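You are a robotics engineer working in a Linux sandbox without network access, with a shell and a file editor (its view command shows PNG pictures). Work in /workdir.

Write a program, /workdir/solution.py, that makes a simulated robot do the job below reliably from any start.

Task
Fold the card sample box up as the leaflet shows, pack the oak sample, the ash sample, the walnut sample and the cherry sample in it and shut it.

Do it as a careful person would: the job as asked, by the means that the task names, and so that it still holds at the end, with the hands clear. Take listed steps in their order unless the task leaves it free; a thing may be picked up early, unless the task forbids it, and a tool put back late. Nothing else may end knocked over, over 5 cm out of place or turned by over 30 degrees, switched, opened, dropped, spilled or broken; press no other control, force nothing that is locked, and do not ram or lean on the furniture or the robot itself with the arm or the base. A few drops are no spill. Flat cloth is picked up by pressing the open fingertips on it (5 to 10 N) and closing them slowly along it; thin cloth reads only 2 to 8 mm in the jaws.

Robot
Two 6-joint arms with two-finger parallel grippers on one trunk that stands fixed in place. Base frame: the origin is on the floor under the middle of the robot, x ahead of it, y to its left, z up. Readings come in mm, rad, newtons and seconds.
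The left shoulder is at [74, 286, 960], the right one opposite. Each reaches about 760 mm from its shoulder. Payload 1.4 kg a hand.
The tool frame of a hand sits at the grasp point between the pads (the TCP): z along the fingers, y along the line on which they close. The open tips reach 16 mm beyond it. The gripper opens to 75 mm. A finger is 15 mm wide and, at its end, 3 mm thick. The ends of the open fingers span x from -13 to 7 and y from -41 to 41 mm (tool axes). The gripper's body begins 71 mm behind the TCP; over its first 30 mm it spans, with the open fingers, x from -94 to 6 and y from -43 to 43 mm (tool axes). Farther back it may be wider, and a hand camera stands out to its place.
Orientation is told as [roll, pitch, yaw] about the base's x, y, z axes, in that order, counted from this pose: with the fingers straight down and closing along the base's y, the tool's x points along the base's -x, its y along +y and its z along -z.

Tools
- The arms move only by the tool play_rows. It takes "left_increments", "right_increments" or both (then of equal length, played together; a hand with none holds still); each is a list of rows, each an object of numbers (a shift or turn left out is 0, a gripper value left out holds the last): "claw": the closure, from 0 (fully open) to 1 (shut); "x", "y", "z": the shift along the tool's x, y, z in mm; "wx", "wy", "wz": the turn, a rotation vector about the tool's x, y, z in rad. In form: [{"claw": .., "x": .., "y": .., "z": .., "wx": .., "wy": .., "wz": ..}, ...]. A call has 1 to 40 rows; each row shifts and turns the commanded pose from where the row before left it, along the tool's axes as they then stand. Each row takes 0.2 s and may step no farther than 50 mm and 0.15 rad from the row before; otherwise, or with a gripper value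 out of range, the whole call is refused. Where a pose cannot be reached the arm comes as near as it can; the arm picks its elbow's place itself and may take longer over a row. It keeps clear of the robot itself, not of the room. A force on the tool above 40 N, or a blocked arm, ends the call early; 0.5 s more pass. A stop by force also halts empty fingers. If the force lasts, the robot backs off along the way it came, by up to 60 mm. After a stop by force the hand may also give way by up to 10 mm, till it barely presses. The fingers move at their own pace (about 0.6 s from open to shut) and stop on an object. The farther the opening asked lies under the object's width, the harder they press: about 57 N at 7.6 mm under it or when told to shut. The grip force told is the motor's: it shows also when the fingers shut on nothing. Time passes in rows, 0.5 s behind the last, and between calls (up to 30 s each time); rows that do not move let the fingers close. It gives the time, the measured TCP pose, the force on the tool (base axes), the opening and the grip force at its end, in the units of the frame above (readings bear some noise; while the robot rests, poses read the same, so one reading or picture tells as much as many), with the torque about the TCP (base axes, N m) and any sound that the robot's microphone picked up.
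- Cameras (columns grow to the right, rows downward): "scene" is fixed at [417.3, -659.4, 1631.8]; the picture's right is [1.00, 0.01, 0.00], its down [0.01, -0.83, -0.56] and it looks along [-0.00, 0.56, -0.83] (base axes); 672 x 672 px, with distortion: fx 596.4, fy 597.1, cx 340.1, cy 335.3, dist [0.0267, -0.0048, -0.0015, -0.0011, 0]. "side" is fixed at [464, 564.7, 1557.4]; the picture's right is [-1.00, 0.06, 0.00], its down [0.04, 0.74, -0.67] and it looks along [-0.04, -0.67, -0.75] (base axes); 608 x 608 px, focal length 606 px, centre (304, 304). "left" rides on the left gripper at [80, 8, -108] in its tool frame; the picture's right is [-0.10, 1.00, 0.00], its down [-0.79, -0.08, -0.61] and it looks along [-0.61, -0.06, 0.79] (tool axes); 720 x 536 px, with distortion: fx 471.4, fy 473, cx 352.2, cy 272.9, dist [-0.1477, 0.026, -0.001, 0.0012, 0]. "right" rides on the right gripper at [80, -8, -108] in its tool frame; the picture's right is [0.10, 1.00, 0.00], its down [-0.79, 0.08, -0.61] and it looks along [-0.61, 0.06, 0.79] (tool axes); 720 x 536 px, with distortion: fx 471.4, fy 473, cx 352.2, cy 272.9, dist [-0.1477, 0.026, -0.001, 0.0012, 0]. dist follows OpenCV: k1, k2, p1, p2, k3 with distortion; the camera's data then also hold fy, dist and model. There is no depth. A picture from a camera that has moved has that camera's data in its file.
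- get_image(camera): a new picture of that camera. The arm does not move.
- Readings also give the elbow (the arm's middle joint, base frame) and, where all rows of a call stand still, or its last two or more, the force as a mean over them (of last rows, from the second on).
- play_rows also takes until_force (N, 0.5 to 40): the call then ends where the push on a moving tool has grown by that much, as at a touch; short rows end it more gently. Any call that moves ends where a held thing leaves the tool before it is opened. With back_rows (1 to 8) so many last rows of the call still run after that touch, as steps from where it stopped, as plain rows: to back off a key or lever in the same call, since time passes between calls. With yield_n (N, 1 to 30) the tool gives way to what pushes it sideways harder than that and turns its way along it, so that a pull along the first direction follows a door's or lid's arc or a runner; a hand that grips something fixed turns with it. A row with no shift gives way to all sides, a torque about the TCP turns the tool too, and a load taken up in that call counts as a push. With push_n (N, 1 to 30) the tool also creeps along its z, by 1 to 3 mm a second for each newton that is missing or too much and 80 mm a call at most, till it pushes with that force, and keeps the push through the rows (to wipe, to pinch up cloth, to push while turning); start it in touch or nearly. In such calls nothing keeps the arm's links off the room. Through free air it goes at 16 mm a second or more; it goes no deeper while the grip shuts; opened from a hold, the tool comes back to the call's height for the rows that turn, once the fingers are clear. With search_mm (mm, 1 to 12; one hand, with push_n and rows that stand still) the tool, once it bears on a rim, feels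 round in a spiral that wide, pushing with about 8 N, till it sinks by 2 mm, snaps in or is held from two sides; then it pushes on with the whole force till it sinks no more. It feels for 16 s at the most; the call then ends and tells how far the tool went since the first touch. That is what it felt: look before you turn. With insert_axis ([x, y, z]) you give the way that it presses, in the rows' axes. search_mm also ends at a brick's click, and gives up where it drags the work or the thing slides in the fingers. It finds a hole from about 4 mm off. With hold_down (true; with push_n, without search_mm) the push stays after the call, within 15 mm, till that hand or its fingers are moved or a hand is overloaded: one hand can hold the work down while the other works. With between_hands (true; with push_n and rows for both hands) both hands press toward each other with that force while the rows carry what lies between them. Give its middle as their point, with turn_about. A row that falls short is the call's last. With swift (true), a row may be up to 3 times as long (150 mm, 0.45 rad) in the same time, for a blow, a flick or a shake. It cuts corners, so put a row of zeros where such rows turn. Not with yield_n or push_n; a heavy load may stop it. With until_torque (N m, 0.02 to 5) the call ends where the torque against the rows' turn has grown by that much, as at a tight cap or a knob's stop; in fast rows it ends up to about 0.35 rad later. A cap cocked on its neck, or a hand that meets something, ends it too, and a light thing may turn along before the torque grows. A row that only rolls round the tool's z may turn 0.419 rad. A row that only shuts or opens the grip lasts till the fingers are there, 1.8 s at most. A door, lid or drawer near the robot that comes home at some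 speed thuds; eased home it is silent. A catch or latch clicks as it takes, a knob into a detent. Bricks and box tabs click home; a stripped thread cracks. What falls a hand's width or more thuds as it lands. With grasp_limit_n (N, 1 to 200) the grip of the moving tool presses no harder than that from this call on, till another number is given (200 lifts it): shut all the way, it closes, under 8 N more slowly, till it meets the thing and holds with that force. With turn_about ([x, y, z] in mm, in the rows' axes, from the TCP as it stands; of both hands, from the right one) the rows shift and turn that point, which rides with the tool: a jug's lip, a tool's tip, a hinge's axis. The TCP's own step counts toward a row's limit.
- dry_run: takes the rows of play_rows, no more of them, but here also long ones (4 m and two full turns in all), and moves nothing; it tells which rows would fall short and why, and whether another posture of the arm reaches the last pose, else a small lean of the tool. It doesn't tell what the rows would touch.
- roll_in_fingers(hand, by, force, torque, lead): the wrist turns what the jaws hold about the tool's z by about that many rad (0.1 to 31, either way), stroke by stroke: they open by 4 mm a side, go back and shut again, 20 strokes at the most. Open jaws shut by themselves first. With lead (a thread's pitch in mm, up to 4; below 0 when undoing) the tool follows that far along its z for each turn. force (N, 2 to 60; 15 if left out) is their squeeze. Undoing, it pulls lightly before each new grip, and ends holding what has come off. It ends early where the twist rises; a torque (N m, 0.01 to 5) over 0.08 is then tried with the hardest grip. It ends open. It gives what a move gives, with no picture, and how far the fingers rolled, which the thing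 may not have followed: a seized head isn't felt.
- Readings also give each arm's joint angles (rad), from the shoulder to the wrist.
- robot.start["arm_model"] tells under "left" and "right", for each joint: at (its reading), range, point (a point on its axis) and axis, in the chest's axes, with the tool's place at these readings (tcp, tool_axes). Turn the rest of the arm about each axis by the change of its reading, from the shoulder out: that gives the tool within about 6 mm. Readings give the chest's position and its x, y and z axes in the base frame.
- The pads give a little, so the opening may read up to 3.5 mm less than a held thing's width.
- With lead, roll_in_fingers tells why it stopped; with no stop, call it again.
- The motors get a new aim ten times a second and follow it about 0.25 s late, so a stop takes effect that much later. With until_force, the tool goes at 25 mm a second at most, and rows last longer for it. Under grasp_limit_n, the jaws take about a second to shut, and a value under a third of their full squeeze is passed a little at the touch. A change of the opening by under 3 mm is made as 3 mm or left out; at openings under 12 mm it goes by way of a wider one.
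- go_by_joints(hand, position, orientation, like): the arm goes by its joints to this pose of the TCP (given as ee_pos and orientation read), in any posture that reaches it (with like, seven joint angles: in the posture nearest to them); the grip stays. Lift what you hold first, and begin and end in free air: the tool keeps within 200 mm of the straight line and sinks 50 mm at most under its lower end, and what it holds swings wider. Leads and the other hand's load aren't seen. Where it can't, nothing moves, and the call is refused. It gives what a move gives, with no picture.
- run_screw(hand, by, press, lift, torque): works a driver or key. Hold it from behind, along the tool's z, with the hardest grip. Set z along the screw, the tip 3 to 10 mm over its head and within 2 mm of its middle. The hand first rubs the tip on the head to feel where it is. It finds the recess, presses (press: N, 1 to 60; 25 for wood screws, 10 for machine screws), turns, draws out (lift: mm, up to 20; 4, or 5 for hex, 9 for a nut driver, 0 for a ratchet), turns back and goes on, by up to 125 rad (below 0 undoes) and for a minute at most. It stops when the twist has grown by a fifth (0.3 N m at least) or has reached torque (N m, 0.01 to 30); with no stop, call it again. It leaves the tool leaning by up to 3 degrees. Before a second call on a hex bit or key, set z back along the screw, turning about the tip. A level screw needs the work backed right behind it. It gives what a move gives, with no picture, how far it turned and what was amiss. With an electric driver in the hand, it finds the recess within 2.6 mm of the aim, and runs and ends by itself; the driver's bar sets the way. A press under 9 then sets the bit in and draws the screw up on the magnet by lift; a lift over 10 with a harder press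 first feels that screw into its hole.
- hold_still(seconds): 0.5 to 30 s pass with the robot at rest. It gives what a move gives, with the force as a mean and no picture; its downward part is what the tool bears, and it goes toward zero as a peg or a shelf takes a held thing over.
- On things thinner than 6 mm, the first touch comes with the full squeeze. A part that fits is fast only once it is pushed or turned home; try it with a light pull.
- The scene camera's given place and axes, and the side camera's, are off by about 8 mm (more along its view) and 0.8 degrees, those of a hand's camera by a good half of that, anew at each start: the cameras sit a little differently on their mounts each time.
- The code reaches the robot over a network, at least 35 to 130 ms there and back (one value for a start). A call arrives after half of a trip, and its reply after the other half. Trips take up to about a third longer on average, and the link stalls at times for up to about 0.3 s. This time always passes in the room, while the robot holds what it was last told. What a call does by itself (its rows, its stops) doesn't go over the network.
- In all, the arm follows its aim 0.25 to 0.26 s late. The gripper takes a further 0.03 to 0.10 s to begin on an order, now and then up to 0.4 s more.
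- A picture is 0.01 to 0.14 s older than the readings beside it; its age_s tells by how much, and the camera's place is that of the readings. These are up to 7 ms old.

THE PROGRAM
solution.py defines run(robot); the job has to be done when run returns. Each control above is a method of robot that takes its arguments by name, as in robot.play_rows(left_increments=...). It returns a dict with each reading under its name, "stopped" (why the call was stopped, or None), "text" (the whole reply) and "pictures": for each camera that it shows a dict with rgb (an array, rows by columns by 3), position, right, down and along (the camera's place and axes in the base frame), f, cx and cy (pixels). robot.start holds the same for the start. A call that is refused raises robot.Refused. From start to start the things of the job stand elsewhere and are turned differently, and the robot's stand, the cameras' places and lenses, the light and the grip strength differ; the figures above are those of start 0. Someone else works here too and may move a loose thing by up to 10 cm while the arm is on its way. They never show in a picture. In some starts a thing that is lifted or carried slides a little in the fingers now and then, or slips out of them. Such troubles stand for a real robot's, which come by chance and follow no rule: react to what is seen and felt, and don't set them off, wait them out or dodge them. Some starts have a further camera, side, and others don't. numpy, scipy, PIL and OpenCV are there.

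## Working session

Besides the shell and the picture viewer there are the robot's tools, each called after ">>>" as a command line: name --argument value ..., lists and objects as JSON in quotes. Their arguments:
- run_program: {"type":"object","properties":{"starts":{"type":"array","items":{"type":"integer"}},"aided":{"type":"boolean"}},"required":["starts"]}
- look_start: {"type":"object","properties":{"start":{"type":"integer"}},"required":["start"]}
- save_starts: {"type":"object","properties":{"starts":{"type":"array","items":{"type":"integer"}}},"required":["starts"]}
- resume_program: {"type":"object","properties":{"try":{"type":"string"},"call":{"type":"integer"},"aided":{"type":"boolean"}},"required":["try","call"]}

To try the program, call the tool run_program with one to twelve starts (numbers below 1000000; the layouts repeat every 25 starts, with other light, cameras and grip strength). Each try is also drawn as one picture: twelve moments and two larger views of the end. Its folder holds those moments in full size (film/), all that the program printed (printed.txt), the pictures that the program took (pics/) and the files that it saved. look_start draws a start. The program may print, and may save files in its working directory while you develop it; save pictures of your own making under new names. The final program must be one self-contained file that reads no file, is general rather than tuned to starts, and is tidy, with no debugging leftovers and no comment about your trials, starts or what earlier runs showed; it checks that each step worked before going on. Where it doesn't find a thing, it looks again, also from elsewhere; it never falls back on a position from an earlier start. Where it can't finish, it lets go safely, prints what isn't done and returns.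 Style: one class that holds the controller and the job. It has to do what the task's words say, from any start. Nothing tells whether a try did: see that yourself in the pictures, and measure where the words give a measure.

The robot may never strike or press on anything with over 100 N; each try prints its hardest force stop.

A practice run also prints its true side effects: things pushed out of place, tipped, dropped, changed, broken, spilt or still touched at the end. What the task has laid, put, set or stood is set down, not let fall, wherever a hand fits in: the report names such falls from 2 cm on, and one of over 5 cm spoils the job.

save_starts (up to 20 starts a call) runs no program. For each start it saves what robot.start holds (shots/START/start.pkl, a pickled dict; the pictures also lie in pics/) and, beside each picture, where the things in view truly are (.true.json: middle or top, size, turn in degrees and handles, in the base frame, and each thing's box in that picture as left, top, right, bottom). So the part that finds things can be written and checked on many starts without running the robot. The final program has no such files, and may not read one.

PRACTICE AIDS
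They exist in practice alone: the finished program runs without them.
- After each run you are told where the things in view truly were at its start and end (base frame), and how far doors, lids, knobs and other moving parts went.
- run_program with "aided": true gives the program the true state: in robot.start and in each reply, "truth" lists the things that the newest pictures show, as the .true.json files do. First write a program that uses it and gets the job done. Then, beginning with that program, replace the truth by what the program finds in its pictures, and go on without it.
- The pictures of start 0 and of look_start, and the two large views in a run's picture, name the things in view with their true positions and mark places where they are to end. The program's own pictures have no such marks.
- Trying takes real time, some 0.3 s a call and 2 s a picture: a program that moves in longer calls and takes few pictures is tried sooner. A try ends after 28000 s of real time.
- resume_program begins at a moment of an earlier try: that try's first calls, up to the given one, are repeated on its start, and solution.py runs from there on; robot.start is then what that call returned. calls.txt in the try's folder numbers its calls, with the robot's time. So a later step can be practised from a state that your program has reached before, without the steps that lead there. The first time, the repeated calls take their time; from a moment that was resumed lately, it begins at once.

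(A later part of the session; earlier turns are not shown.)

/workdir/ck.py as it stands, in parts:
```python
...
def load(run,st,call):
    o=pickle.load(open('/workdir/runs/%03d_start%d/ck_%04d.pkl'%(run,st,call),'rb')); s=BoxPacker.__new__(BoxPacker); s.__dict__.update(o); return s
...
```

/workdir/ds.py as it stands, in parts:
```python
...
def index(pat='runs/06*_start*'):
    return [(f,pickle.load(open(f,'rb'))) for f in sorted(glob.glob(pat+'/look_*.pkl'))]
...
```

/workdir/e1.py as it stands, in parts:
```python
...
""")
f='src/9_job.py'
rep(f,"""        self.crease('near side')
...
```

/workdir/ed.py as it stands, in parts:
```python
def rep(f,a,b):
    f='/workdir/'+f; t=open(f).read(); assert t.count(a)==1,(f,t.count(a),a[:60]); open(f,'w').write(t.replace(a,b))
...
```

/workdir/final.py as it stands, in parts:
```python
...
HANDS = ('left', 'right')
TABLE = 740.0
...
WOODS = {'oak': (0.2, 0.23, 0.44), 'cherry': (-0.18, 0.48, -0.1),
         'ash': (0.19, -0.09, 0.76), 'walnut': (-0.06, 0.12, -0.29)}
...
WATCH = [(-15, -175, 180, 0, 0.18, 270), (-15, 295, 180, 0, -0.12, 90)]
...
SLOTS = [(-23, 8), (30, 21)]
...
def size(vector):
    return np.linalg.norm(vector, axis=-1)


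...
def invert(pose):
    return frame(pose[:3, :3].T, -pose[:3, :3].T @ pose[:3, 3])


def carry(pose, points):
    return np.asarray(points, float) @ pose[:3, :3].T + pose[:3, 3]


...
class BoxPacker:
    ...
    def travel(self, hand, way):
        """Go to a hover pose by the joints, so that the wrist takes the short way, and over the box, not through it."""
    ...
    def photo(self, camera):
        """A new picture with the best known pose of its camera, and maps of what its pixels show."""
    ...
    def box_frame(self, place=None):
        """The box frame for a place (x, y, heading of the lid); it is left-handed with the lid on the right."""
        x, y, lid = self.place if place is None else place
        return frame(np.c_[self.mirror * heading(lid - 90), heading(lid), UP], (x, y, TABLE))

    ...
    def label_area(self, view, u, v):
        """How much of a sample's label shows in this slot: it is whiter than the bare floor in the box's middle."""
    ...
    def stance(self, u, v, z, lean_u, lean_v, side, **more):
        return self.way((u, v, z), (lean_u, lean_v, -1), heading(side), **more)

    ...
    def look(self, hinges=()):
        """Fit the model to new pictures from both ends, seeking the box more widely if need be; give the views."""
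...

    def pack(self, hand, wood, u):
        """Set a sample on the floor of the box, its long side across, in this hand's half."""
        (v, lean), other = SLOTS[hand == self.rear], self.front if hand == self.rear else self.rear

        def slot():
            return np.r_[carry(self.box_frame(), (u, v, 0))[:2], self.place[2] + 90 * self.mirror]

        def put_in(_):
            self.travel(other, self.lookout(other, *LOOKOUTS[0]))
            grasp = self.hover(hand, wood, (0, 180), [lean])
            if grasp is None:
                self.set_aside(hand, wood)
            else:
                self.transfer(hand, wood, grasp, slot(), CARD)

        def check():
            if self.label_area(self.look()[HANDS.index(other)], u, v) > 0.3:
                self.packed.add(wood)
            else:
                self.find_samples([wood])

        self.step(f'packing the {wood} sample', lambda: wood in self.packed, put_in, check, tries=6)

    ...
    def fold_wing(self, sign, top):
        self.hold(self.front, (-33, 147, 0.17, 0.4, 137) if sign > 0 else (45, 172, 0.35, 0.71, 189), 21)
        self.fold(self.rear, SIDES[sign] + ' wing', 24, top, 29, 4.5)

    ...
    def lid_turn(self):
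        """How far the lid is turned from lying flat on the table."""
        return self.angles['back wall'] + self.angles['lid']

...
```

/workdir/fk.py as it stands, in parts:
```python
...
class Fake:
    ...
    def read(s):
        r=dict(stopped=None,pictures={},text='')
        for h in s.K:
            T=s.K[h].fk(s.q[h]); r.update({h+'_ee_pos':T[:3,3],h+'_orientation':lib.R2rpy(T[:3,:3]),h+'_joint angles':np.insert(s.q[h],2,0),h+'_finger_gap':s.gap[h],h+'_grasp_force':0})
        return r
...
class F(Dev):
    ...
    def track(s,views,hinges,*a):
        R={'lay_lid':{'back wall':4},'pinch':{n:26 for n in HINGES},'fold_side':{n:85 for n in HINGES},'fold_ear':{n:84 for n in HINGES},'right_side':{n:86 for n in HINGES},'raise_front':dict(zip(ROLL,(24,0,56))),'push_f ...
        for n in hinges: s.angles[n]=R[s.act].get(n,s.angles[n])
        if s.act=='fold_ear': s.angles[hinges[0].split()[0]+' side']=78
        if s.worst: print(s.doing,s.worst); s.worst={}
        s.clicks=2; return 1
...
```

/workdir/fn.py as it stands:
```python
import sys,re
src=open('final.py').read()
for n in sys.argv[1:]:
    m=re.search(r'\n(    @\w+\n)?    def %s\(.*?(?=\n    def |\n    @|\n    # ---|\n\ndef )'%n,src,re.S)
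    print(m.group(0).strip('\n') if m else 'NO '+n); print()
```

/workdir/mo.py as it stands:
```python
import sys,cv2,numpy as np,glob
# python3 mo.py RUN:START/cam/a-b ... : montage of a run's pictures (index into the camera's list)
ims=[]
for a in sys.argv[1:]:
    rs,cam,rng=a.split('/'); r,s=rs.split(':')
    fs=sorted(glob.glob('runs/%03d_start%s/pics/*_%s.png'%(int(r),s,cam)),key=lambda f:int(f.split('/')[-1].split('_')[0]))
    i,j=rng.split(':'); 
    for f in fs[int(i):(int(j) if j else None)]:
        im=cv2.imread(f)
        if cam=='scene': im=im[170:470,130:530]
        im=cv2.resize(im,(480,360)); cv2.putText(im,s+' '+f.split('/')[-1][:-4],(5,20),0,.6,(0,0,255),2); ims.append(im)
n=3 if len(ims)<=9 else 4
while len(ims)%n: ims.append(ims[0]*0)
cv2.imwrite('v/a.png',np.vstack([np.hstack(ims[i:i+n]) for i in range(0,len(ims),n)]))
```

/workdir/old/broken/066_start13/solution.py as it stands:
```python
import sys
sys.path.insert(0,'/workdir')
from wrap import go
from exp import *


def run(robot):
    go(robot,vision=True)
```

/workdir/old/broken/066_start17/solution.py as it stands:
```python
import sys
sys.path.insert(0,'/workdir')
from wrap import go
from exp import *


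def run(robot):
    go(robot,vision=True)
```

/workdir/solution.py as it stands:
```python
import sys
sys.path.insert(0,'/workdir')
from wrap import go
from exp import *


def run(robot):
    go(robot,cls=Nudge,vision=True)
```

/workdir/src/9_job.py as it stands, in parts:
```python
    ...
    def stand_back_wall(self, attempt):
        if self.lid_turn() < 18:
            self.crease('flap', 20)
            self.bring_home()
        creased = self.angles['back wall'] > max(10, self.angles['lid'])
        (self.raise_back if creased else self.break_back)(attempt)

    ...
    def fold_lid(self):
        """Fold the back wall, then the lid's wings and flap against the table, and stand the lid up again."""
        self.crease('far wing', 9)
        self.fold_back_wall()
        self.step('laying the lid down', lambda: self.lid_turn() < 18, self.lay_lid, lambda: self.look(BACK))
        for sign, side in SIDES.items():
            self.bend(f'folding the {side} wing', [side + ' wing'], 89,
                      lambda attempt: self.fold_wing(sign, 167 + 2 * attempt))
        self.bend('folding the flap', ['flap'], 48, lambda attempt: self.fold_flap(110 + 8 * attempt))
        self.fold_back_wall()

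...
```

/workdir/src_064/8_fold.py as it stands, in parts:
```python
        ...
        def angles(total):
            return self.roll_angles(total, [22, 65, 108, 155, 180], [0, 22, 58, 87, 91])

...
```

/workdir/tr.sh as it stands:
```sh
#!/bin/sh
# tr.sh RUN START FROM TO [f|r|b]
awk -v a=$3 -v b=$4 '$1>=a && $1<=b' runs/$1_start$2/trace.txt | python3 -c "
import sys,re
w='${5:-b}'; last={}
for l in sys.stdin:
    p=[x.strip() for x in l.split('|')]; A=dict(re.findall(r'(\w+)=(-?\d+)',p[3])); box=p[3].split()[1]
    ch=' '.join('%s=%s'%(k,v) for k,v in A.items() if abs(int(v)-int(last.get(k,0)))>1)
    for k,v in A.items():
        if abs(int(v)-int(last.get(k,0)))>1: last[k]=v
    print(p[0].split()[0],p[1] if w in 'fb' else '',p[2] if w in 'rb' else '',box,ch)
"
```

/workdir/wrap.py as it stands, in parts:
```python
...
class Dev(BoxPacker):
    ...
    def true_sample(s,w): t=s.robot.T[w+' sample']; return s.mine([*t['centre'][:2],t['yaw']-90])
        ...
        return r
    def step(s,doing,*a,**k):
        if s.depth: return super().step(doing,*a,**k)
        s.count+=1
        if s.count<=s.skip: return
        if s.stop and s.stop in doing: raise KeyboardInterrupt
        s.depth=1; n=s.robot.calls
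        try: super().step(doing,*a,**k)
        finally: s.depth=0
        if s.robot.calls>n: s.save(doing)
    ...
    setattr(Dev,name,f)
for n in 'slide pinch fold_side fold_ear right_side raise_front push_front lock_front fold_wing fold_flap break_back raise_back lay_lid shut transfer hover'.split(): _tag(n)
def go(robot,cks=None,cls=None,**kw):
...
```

```bash
cd /workdir
grep -vE "fold_|pinch|calib|raise_front|right_side|lock_" runs/081_start505/log.txt | cut -c1-150; cat runs/081_start505/steps.txt | tail -8; python3 fn.py label_area transfer hover hand_for
```

```text
edge trusted ['scene', 'side'] 4
edge 309 home [425,-115,93]
samples err ['[2,-1,0]', '[1,0,0]', '[2,-1,0]', '[-3,2,0]']
  S 64 walnut 0.91 err [0,-1,1] moved [3,-3] True
  S 66 walnut 0.89 err [0,-1,0] moved [0,0] True
samples err ['[-2,1,0]']
126 slide> [8,2,-5]  | 
150 slide> [4,2,-1]  | 
edge trusted ['scene', 'side'] 4
samples err ['[2,-1,0]', '[0,1,1]', '[1,-1,0]', '[0,2,0]']
280 slide> [2,0,-1]  | 
   STOP 409 None [('left hand out of reach, approached as far as the arm can', "row 3 (row 3: the arm can't take that pose from this posture; short by
Stopped while folding the far back ear in: left hand out of reach, approached as far as the arm can
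   STOP 741 stopped in row 1 (right hand): the held thing left the tool; the commanded pose is now the measured one [] clock: 1249.4/left_ee_pos: [377
   STOP 742 stopped (right hand): the held thing left the tool; the commanded pose is now the measured one [] clock: 1250.2/left_ee_pos: [376.2, -64.8
   SOUND 766 heard: click, click ['heard']
880 break_back> [7,7,1] bw=17 | nbe-6
920 raise_back> [7,7,0] bw=35 | nbe-7
938 lay_lid> [7,28,0] bw=6 | nbe-7
961 slide> [-1,5,0] bw=2 | nbe-6
1114 break_back> [4,12,2] bw=12 flap=51 | nbe-7
1149 break_back> [4,13,2]  | nbe-7
1185 break_back> [4,14,2]  | bw-7 lid+9 flap-6 nbe-7
1222 break_back> [4,15,2]  | lid+6 nbe-7
1260 break_back> [4,16,2] bw=17 | ERR [ 1.4 -2.3 -0.4] bw-6 lid+8 nbe-7
1302 raise_back> [4,16,1] bw=40 lid=8 | flap-7 nbe-8
  S 1305 oak 0.93 err [3,-1,0] moved [1,0] True
  S 1307 oak 0.90 err [5,-2,0] moved [2,-1] True
1333 transfer> [4,16,1]  | flap-6 nbe-11
  S 1336 ash 0.91 err [1,-1,0] moved [0,0] True
  S 1338 ash 0.88 err [0,0,0] moved [-1,1] True
1362 transfer> [4,16,1]  | flap-6 nbe-10
  S 1365 cherry 0.94 err [-1,3,0] moved [-1,2] True
  S 1367 cherry 0.92 err [-1,2,0] moved [0,-1] True
1395 transfer> [4,16,1]  | flap-8 nbe-10
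  S 1399 walnut 0.95 err [1,2,1] moved [1,0] True
  S 1401 walnut 0.93 err [1,2,1] moved [0,0] True
1426 transfer> [4,16,1]  | flap-8 nbe-10
1499 shut> [4,17,1] bw=88 lid=95 flap=85 fbe=89 | flap-19 nbe-10 Nw-14
The box is folded, packed and shut.
calls 1499 real 2581 s cpu 272 s
1046 folding the near wing 1768s
1079 folding the flap 1813s
1302 raising the back wall 2351s
1333 packing the oak sample 2387s
1362 packing the ash sample 2413s
1395 packing the cherry sample 2444s
1426 packing the walnut sample 2480s
1499 shutting the box 2581s
    def label_area(self, view, u, v):
        """How much of a sample's label shows in this slot: it is whiter than the bare floor in the box's middle."""
        def colours(centre, reach, height):
            points = carry(self.box_frame(), self.grid(centre, reach, 1, height - TABLE))
            return self.top_down(view, view.colour, points).reshape(-1, 3)

        floor = np.median(colours((0, v), (3, 14), CARD), 0)
        _, warmth, light = (colours((u, v), (34, 20), CARD + SAMPLE[2]) - floor).T
        return ((warmth < -0.17) & (light > -0.3)).sum() / (LABEL[1] * LABEL[2])

    def transfer(self, hand, wood, grasp, goal, floor=0):
        """Take a sample and set it down with the camera side as `goal` says."""
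        place, (turn, lean) = self.samples[wood], grasp
        width, goal = SAMPLE[0 if turn % 180 else 1], goal - (0, 0, turn)

        def grips():
            return abs(self.read_gap(hand) - width) < 6

        self.servo({hand: self.grasp(place, *grasp, 28, 75)}, settle=2)
        self.servo({hand: self.grasp(place, *grasp, 0, 75)}, step=14, limit=6)
        self.move({hand: [self.grasp(place, *grasp, 0, 0)] * 6}, grasp_limit_n=200)
        self.way_back[hand] = self.grasp(place, *grasp)
        if grips():
            self.move({hand: self.grasp(place, *grasp, 35)}, step=12)
        if grips():
            self.travel(hand, self.grasp(goal, *grasp, floor + 28))
            self.servo({hand: self.grasp(goal, *grasp, floor + 24)})
        if not grips():
            raise RuntimeError(f'the {wood} sample is not in the jaws')
        self.servo({hand: self.grasp(goal, *grasp, floor)}, step=8, settle=1)
        gap = width + (6 if floor else 16)
        del self.way_back[hand]
        self.move({hand: [self.grasp(goal, *grasp, floor, gap)] * 3 + [self.grasp(goal, *grasp, 75, gap)]})
        self.samples[wood] = np.r_[goal[:2], wrap(goal[2])]

    def hover(self, hand, wood, turns, leans):
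        """Come down over a sample, following it until it lies where it is expected; give the grasp, if one reaches."""
        for _ in range(5):
            grasp = self.choose_grasp(hand, self.samples[wood], turns, leans)
            if grasp is None:
                break
            self.travel(hand, self.grasp(self.samples[wood], *grasp, 28, 75, 55))
            if self.still_there(hand, wood, (20, 15)):
                self.move({hand: self.grasp(self.samples[wood], *grasp, 28, 75)})
                if self.still_there(hand, wood, (7, 8)):
                    return grasp
        return None

    def hand_for(self, wood):
        """Each hand sees to the two samples on its own side."""
        return 'left' if sorted(self.samples, key=lambda other: self.samples[other][1]).index(wood) > 1 else 'right'
```

```bash
cd /workdir && python3 mo.py 81:505/right/-9: 81:505/left/-3:
```

```text
(no output)
```

View /workdir/v/a.png

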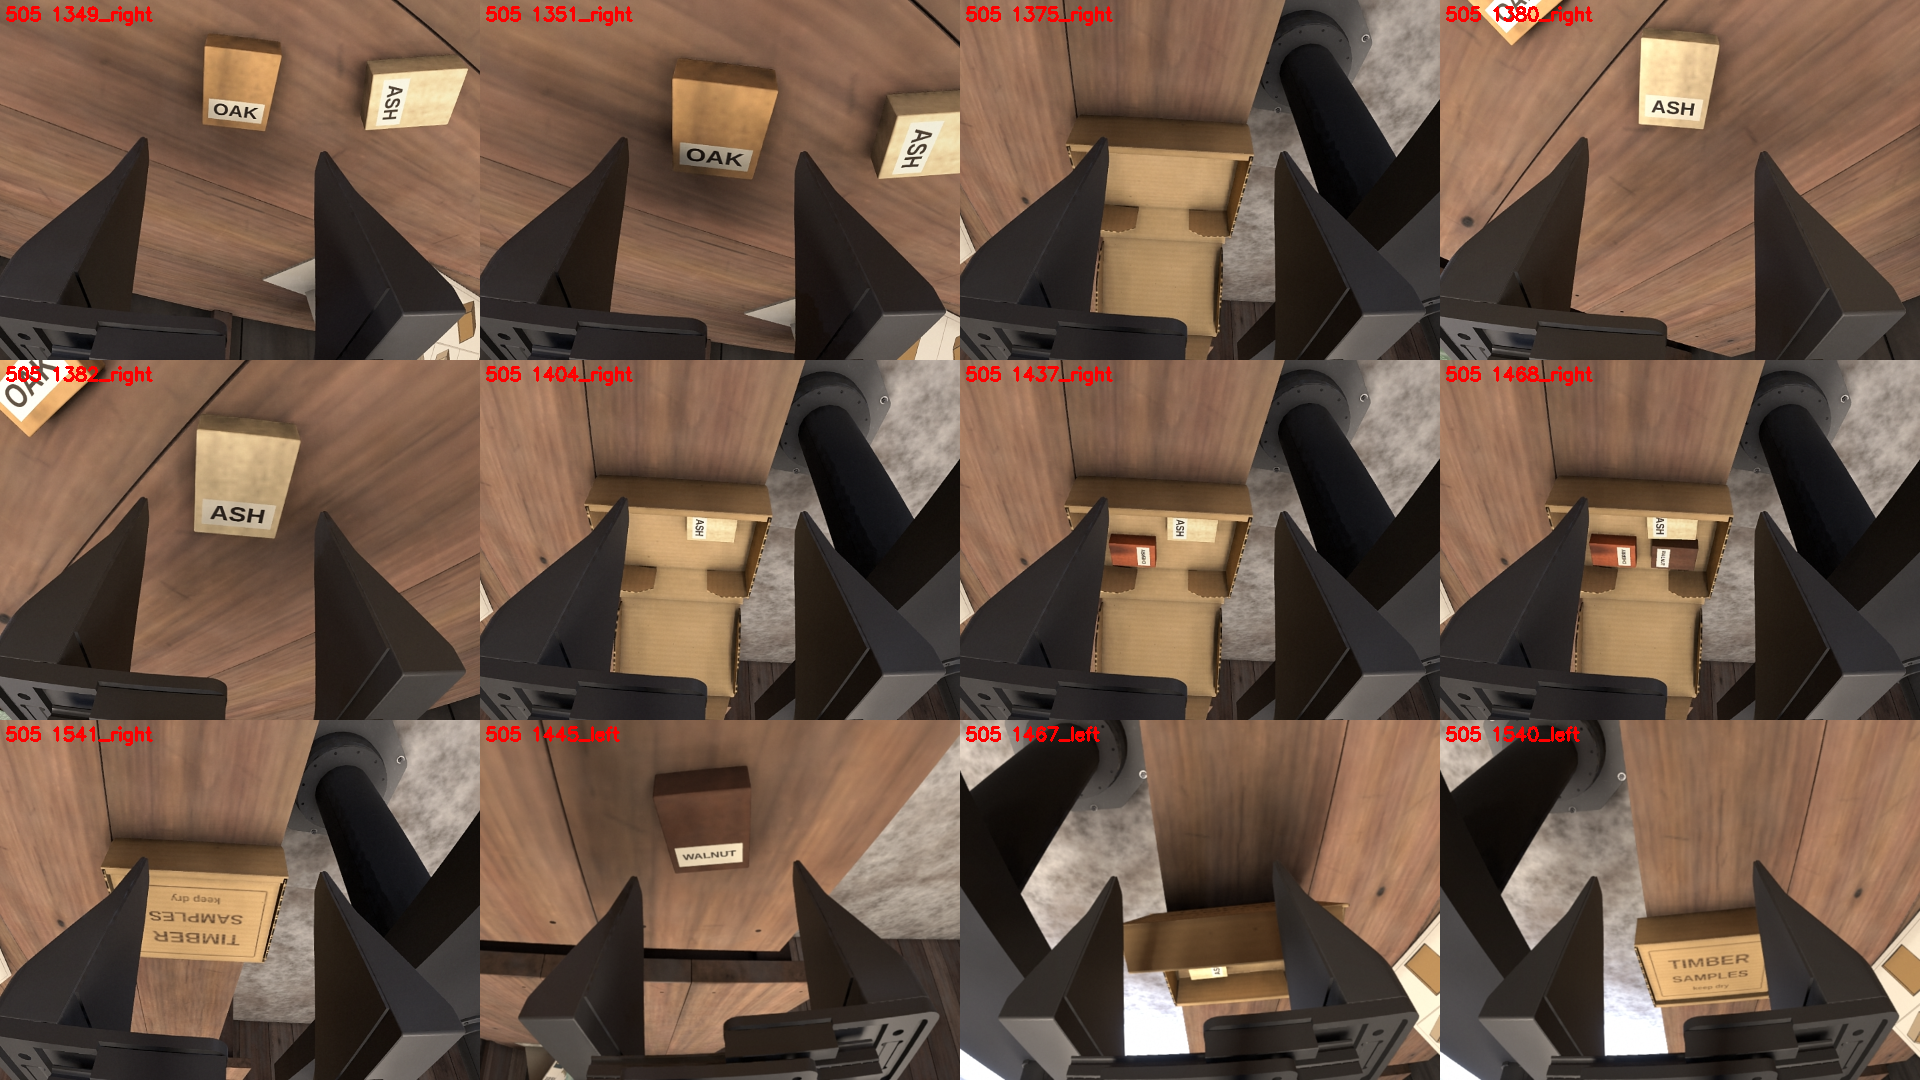

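```bash
cd /workdir
grep -n -B1 -E "^(WATCH|SLOTS|LABEL|SAMPLE)" final.py; python3 fn.py photo project; echo; for r in 067 068 074 076; do for d in runs/${r}_start*; do grep -E "fold_wing>" $d/log.txt | grep -oE " [FN]w=[0-9]+" | tr -d '\n'; echo -n " |"; done; done; echo; awk '/raise_back>/{n++} n>=2' runs/081_start503/log.txt | cut -c1-210 | head -28
```

```text
45-CARD = 3.0
46:SAMPLE = np.array([58.0, 44.0, 17.0])
47-# The samples' label (middle, length, width), and log colours against the table (yellow, warmth, light).
48:LABEL = (14, 17, 37)
49:LABEL_COLOUR = (0.12, -0.27, 0.74)
--
61-# first for the hand at the front of the box, then for the hand at its lid.
62:WATCH = [(-15, -175, 180, 0, 0.18, 270), (-15, 295, 180, 0, -0.12, 90)]
--
86-# Where along v each hand sets its two samples down, and how far its fingers lean for it.
87:SLOTS = [(-23, 8), (30, 21)]
    def photo(self, camera):
        """A new picture with the best known pose of its camera, and maps of what its pixels show."""
        lens = self.robot.get_image(camera=camera)['pictures'][camera]
        view = SimpleNamespace(camera=camera, lens=lens)
        view.told = frame_of([lens['right'], lens['down'], lens['along']], lens['position'])
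        if camera in HANDS:
            view.joints = self.read_joints(camera)
            view.torque = self.gravity(camera, view.joints)
            view.mount = invert(self.chain(camera, view.joints)[0]) @ view.told
        view.pose = self.camera_pose(view)
        self.read_colours(view)
        return view

    @staticmethod
    def project(view, points, pose=None):
        lens = view.lens
        x, y, z = np.moveaxis(carry(invert(view.pose if pose is None else pose), points), -1, 0)
        x, y = x / np.maximum(z, 1), y / np.maximum(z, 1)
        k1, k2, p1, p2, k3 = lens.get('dist', np.zeros(5))
        r2 = np.minimum(x * x + y * y, 2)
        scale = 1 + r2 * (k1 + r2 * (k2 + r2 * k3))
        column = x * scale + 2 * p1 * x * y + p2 * (r2 + 2 * x * x)
        row = y * scale + 2 * p2 * x * y + p1 * (r2 + 2 * y * y)
        return np.stack([lens['f'] * column + lens['cx'], lens.get('fy', lens['f']) * row + lens['cy']], -1)


 Fw=98 Nw=86 Nw=94 | Fw=94 Nw=94 | Fw=96 Nw=94 | Fw=85 Fw=94 Nw=92 | Fw=88 Fw=98 Nw=96 | Fw=96 Nw=94 | Fw=97 Nw=69 Nw=98 | Fw=95 Nw=94 | Fw=96 Nw=95 | Fw=93 Nw=94 | Fw=95 Nw=95 | | Fw=97 Nw=95 | Fw=95 Nw=94 | Fw=88 Fw=98 Nw=93 | Fw=97 Nw=94 | Fw=98 Nw=92 | Fw=96 Nw=61 Nw=95 | Fw=88 Fw=98 Nw=94 | Fw=96 Nw=94 | Fw=89 Fw=98 Nw=64 Nw=97 | Fw=91 Nw=95 | Fw=94 Nw=93 | Fw=95 Nw=96 | Fw=96 Nw=93 | Fw=98 Nw=94 |
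1097 raise_back> [9,6,2] bw=36 | 
  S 1100 oak 0.95 err [-5,-15,-1] moved [-4,-16] True
  S 1102 oak 0.90 err [-5,-14,-1] moved [0,1] True
1129 transfer> [9,6,2]  | 
samples err ['[-2,0,0]']
  S 1138 oak 0.94 err [-1,0,0] moved [1,0] True
  S 1140 oak 0.92 err [-1,0,0] moved [0,0] True
1164 transfer> [9,6,2]  | 
  S 1167 ash 0.93 err [0,0,-1] moved [0,-2] True
  S 1169 ash 0.89 err [-1,1,0] moved [-1,1] True
1190 transfer> [9,6,2]  | lid+5
  S 1193 cherry 0.92 err [-1,1,1] moved [-1,-2] True
  S 1195 cherry 0.90 err [-1,-1,0] moved [0,-2] True
   STOP 1204 None [('left hand out of reach, approached as far as the arm can', "row 21 (row 21: the arm can't take that pose from this posture; short by 10.0 mm and 0.0 rad)")] clock: 2047.9/left_ee_pos: [475.
Stopped while packing the cherry sample: left hand out of reach, approached as far as the arm can
   back_off at call 1204 transfer
1222 transfer> [9,6,2]  | 
samples err ['[1,3,1]']
  S 1231 cherry 0.93 err [1,-1,0] moved [0,-4] True
  S 1233 cherry 0.91 err [0,-1,-1] moved [-1,0] True
1258 transfer> [9,6,2]  | 
  S 1262 walnut 0.85 err [3,2,-2] moved [2,-1] True
  S 1264 walnut 0.84 err [3,2,-2] moved [0,0] True
   STOP 1273 stopped in row 3 (left hand): the held thing left the tool; the commanded pose is now the measured one [] clock: 2151.8/left_ee_pos: [294.2, 329.7, 792.9]/left_orientation: [0.067, -0.358, 1.204]/l
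Stopped while packing the walnut sample: the walnut sample is not in the jaws
   back_off at call 1277 transfer
1289 transfer> [9,6,2]  | 
samples err ['[1,3,1]']
```

```bash
cd /workdir && grep "fold_wing>" runs/081_start5{03,15,18}/log.txt | cut -c10-70; for s in 503 518; do c=$(grep "fold_wing>" runs/081_start$s/log.txt | sed -n 1p | cut -d' ' -f1); ./tr.sh 081 $s $((c+5)) $((c+38)) r | cut -c1-90 | awk 'NR>4' | head -30; echo; done
```

```text
start503/log.txt:915 fold_wing> [11,5,1] Fw=91 | 
start503/log.txt:956 fold_wing> [10,5,0] Nw=63 | 
start503/log.txt:992 fold_wing> [10,5,1] Nw=96 | 
start515/log.txt:989 fold_wing> [2,11,2] Fw=95 | nbe+5
start515/log.txt:1030 fold_wing> [2,11,2] Nw=68 | nbe+5
start515/log.txt:1066 fold_wing> [2,12,3] Nw=96 | nbe+5
start518/log.txt:934 fold_wing> [-3,0,-1] Fw=98 | 
start518/log.txt:975 fold_wing> [-3,0,-1] Nw=63 | 
start518/log.txt:1010 fold_wing> [-3,0,-2] Nw=97 | 
924  p[-130,235,3] e[7,-6,0] F[3,1,-1] w[3,0,1] g75/0 [0,0,0] 
925  p[-126,235,3] e[3,-6,2] F[7,2,0] w[6,1,2] g75/0 [0,0,0] Nw=18
926  p[-124,235,7] e[2,-6,3] F[6,2,-4] w[6,1,0] g75/0 [0,0,0] Nw=26
927  p[-121,235,12] e[2,-6,1] F[6,2,-2] w[6,1,-2] g75/0 [0,0,0] Nw=32
928  p[-118,235,17] e[2,-6,1] F[6,2,-3] w[6,2,-2] g75/0 [0,0,0] Nw=40
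929  p[-114,235,20] e[-1,-3,-1] F[6,3,-3] w[6,3,-2] g75/0 [-1,0,0] Nw=43
930  p[-110,235,23] e[-4,1,-2] F[5,3,-3] w[5,3,-2] g75/0 [-1,0,0] Nw=46
931  p[-104,235,24] e[-7,3,-2] F[5,2,-3] w[4,3,-1] g75/0 [-1,0,0] Nw=51
932  p[-99,235,25] e[-10,4,-1] F[6,2,-2] w[4,3,0] g75/0 [-1,0,0] Nw=55
933  p[-92,235,27] e[2,6,-1] F[6,2,-1] w[5,3,1] g75/0 [-1,0,0] Nw=84
934  p[-88,235,27] e[-1,6,-2] F[5,0,-4] w[5,2,0] g75/0 [-1,0,0] Nw=87
935  p[-84,235,27] e[-4,6,-2] F[5,1,1] w[5,2,-1] g75/0 [-1,0,0] 
936  p[-80,235,27] e[-7,6,-3] F[6,1,1] w[5,1,-1] g75/0 [-1,0,0] 
937  p[-77,235,26] e[-8,6,-2] F[6,0,0] w[5,1,-2] g75/0 [-1,0,0] Nw=96
938  p[-73,235,24] e[-6,6,-2] F[6,-1,-3] w[5,0,-2] g75/0 [-1,0,0] Nw=113
939  p[-70,235,22] e[-5,6,-2] F[6,-2,-3] w[5,0,-3] g75/1 [-1,0,0] Nw=127
940  p[-66,235,20] e[-5,6,-3] F[6,-2,-3] w[5,-1,-3] g75/0 [-1,0,0] Nw=138
941  p[-63,235,17] e[-6,5,-2] F[6,-2,-2] w[5,-1,-3] g75/0 [-1,0,0] Nw=147
942  p[-60,235,14] e[5,-2,1] F[5,-2,-2] w[5,-2,-3] g75/0 [-1,0,0] Nw=161
943  p[-58,235,10] e[26,-10,5] F[2,-1,-3] w[4,-1,-3] g75/0 [-1,0,0] Nw=82
944  p[-58,235,10] e[13,-4,1] F[0,0,-2] w[2,0,-2] g75/0 [-1,0,0] 
945  p[-58,235,10] e[5,0,-1] F[0,0,-1] w[1,0,-1] g75/0 [-1,0,0] 
946  p[-58,235,10] e[0,1,-1] F[0,0,0] w[0,0,0] g75/0 [-1,0,0] 
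947  p[-109,235,60] e[0,-1,1] F[0,1,1] w[0,0,0] g75/0 [-1,0,0] Nw=63
948  p[-23,290,180] e[-2,-2,-3] F[0,1,1] w[0,0,0] g75/0 [-1,0,0] 
949  p[-23,290,180] e[-2,-2,-3] F[0,1,1] w[0,0,0] g75/0 [-1,0,0] 
950  p[-23,290,180] e[-1,-2,-3] F[0,1,1] w[0,0,0] g75/0 [-1,-1,0] wt=90
951  p[-23,290,180] e[-1,-2,-3] F[0,1,1] w[0,0,0] g75/0 [-1,0,-1] fw=89 ffe=90 nfe=90
952  p[-23,290,180] e[-1,-2,-3] F[0,1,1] w[0,0,0] g75/0 [-1,0,-1] 

943  p[-130,235,3] e[7,-4,1] F[3,0,0] w[3,0,2] g75/0 [-1,1,0] 
944  p[-126,235,3] e[2,-4,1] F[6,1,2] w[6,0,2] g75/0 [-1,1,0] Nw=18
945  p[-124,235,7] e[1,-4,1] F[6,1,-1] w[6,1,1] g75/0 [-1,1,0] Nw=23
946  p[-121,235,12] e[2,-5,1] F[6,1,-2] w[6,1,0] g75/0 [-1,1,0] Nw=32
947  p[-118,235,17] e[2,-5,2] F[6,1,-3] w[6,1,-1] g75/0 [-1,1,0] Nw=42
948  p[-114,235,20] e[0,-5,0] F[6,2,-1] w[6,2,-1] g75/0 [-1,1,0] Nw=45
949  p[-110,235,23] e[-2,-2,0] F[5,2,-2] w[5,2,-1] g75/0 [-1,1,0] Nw=50
950  p[-104,235,24] e[-5,2,-1] F[5,2,-2] w[4,3,0] g75/0 [-1,1,0] Nw=55
951  p[-99,235,25] e[-8,3,-1] F[5,2,-2] w[4,2,-1] g75/0 [-1,1,0] Nw=59
952  p[-92,235,27] e[2,5,-1] F[5,1,1] w[5,2,-1] g75/0 [-1,1,0] Nw=85
953  p[-88,235,27] e[-1,5,-2] F[5,0,-3] w[5,2,-1] g75/0 [-1,1,0] Nw=87
954  p[-84,235,27] e[-6,6,-5] F[5,1,2] w[5,1,-2] g75/0 [-1,1,0] 
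955  p[-80,235,27] e[-8,6,-4] F[5,1,3] w[5,1,-1] g75/1 [-1,1,0] 
956  p[-77,235,26] e[-9,6,-3] F[6,0,1] w[5,1,0] g75/0 [-1,1,0] Nw=95
957  p[-73,235,24] e[-7,6,-3] F[6,-1,0] w[5,0,0] g75/0 [-1,1,0] Nw=111
958  p[-70,235,22] e[-7,7,-3] F[6,-2,-1] w[5,0,0] g75/0 [-1,1,0] Nw=124
959  p[-66,235,20] e[-3,3,-1] F[6,-1,0] w[5,-1,-1] g75/0 [-1,1,0] Nw=140
960  p[-63,235,17] e[29,-10,8] F[3,-1,-5] w[5,-1,-1] g75/0 [-1,1,0] Nw=102
961  p[-60,235,14] e[24,-5,3] F[0,0,-1] w[2,0,-1] g75/0 [-1,1,0] Nw=75
962  p[-58,235,10] e[8,-2,2] F[-1,-1,-2] w[0,0,0] g75/0 [-1,1,0] 
963  p[-58,235,10] e[-4,1,-1] F[-1,0,-2] w[-1,0,0] g75/0 [-1,1,0] 
964  p[-58,235,10] e[-4,2,-2] F[0,0,0] w[-1,0,1] g75/0 [-1,1,0] 
965  p[-58,235,10] e[-1,1,-1] F[0,0,1] w[0,1,1] g75/0 [-1,1,0] 
966  p[-109,235,60] e[0,0,0] F[0,1,3] w[0,0,0] g75/0 [-1,1,0] Nw=63
967  p[-7,295,180] e[-1,1,-1] F[0,0,2] w[0,0,0] g75/0 [-1,1,0] 
968  p[-7,295,180] e[0,1,-1] F[0,0,2] w[0,0,0] g75/0 [-1,1,0] 
969  p[-7,295,180] e[0,1,-1] F[0,0,1] w[0,0,0] g75/0 [-1,0,0] wt=89
970  p[-7,295,180] e[0,1,-1] F[0,0,1] w[0,0,0] g75/0 [-1,0,0] fw=89 ffe=90 nfe=90
971  p[-7,295,180] e[0,1,-1] F[0,0,1] w[0,0,0] g75/0 [-1,0,0] 
```

```bash
cd /workdir && python3 - <<'E'
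from ed import *
import glob
f=[x[len('/workdir/'):] for x in glob.glob('/workdir/src/*.py') if 'def pack(' in open(x).read()][0]
rep(f,"""            if self.label_area(self.look()[HANDS.index(other)], u, v) > 0.3:
""","""            self.look()
            if self.label_area(self.peer(u), u, v) > 0.3:
""")
rep(f,"""    def pack(self, hand, wood, u):
""",'''    def peer(self, u):
        """A picture of the slots at this u, taken from the front, where neither lid nor fingers hide them."""
        self.travel(self.front, self.stance(u + 13, -120, *WATCH[0][2:], gap=75))
        return self.photo(self.front)

    def pack(self, hand, wood, u):
''')
rep('src/9_job.py',"""        creased = self.angles['back wall'] > max(10, self.angles['lid'])
""","""        creased = self.angles['back wall'] > max(10, self.angles['lid']) or (attempt % 2 and self.lid_turn() > 8)
""")
rep('src/9_job.py',"lambda attempt: self.fold_wing(sign, 167 + 2 * attempt))","lambda attempt: self.fold_wing(sign, min(167 + 2 * attempt, 173)), 6)")
rep('wrap.py',"    def step(s,doing,*a,**k):\n","""    def label_area(s,view,u,v):
        r=super().label_area(view,u,v)
        if not s.fake and '' in s.robot.T:
            B=invert(s.box_frame()); P=[carry(B,[*s.true_sample(w)[:2],TABLE])[:2] for w in WOODS if w+' sample' in s.robot.T]
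            print('  L',s.robot.calls,' '.join('%s%s%.2f'%('*' if b==v else '','full' if any(size(p-(u,b))<22 for p in P) else 'empty',super(Dev,s).label_area(view,u,b)) for b,_ in SLOTS),'| other u',' '.join('%s%.2f'%('full' if any(size(p-(-u,b))<22 for p in P) else 'empty',super(Dev,s).label_area(view,-u,b)) for b,_ in SLOTS))
        return r
    def step(s,doing,*a,**k):
""")
rep('wrap.py',"shut transfer hover'","shut transfer hover peer'")
rep('fk.py',"'lay_lid':{","'peer':{},'lay_lid':{")
E
sh mk.sh "vision=True"; awk 'length>120' final.py; for i in 8 5 10; do python3 fk.py $i $(python3 -c "import json;print(json.load(open('v/edges.json'))[$i])") 0 2>&1 | grep -E "peer|calls|Error|Stopped" | cut -c1-260; done
```

```text
ok
8 calls 901 {}
5 calls 903 {}
10 calls 885 {}
```

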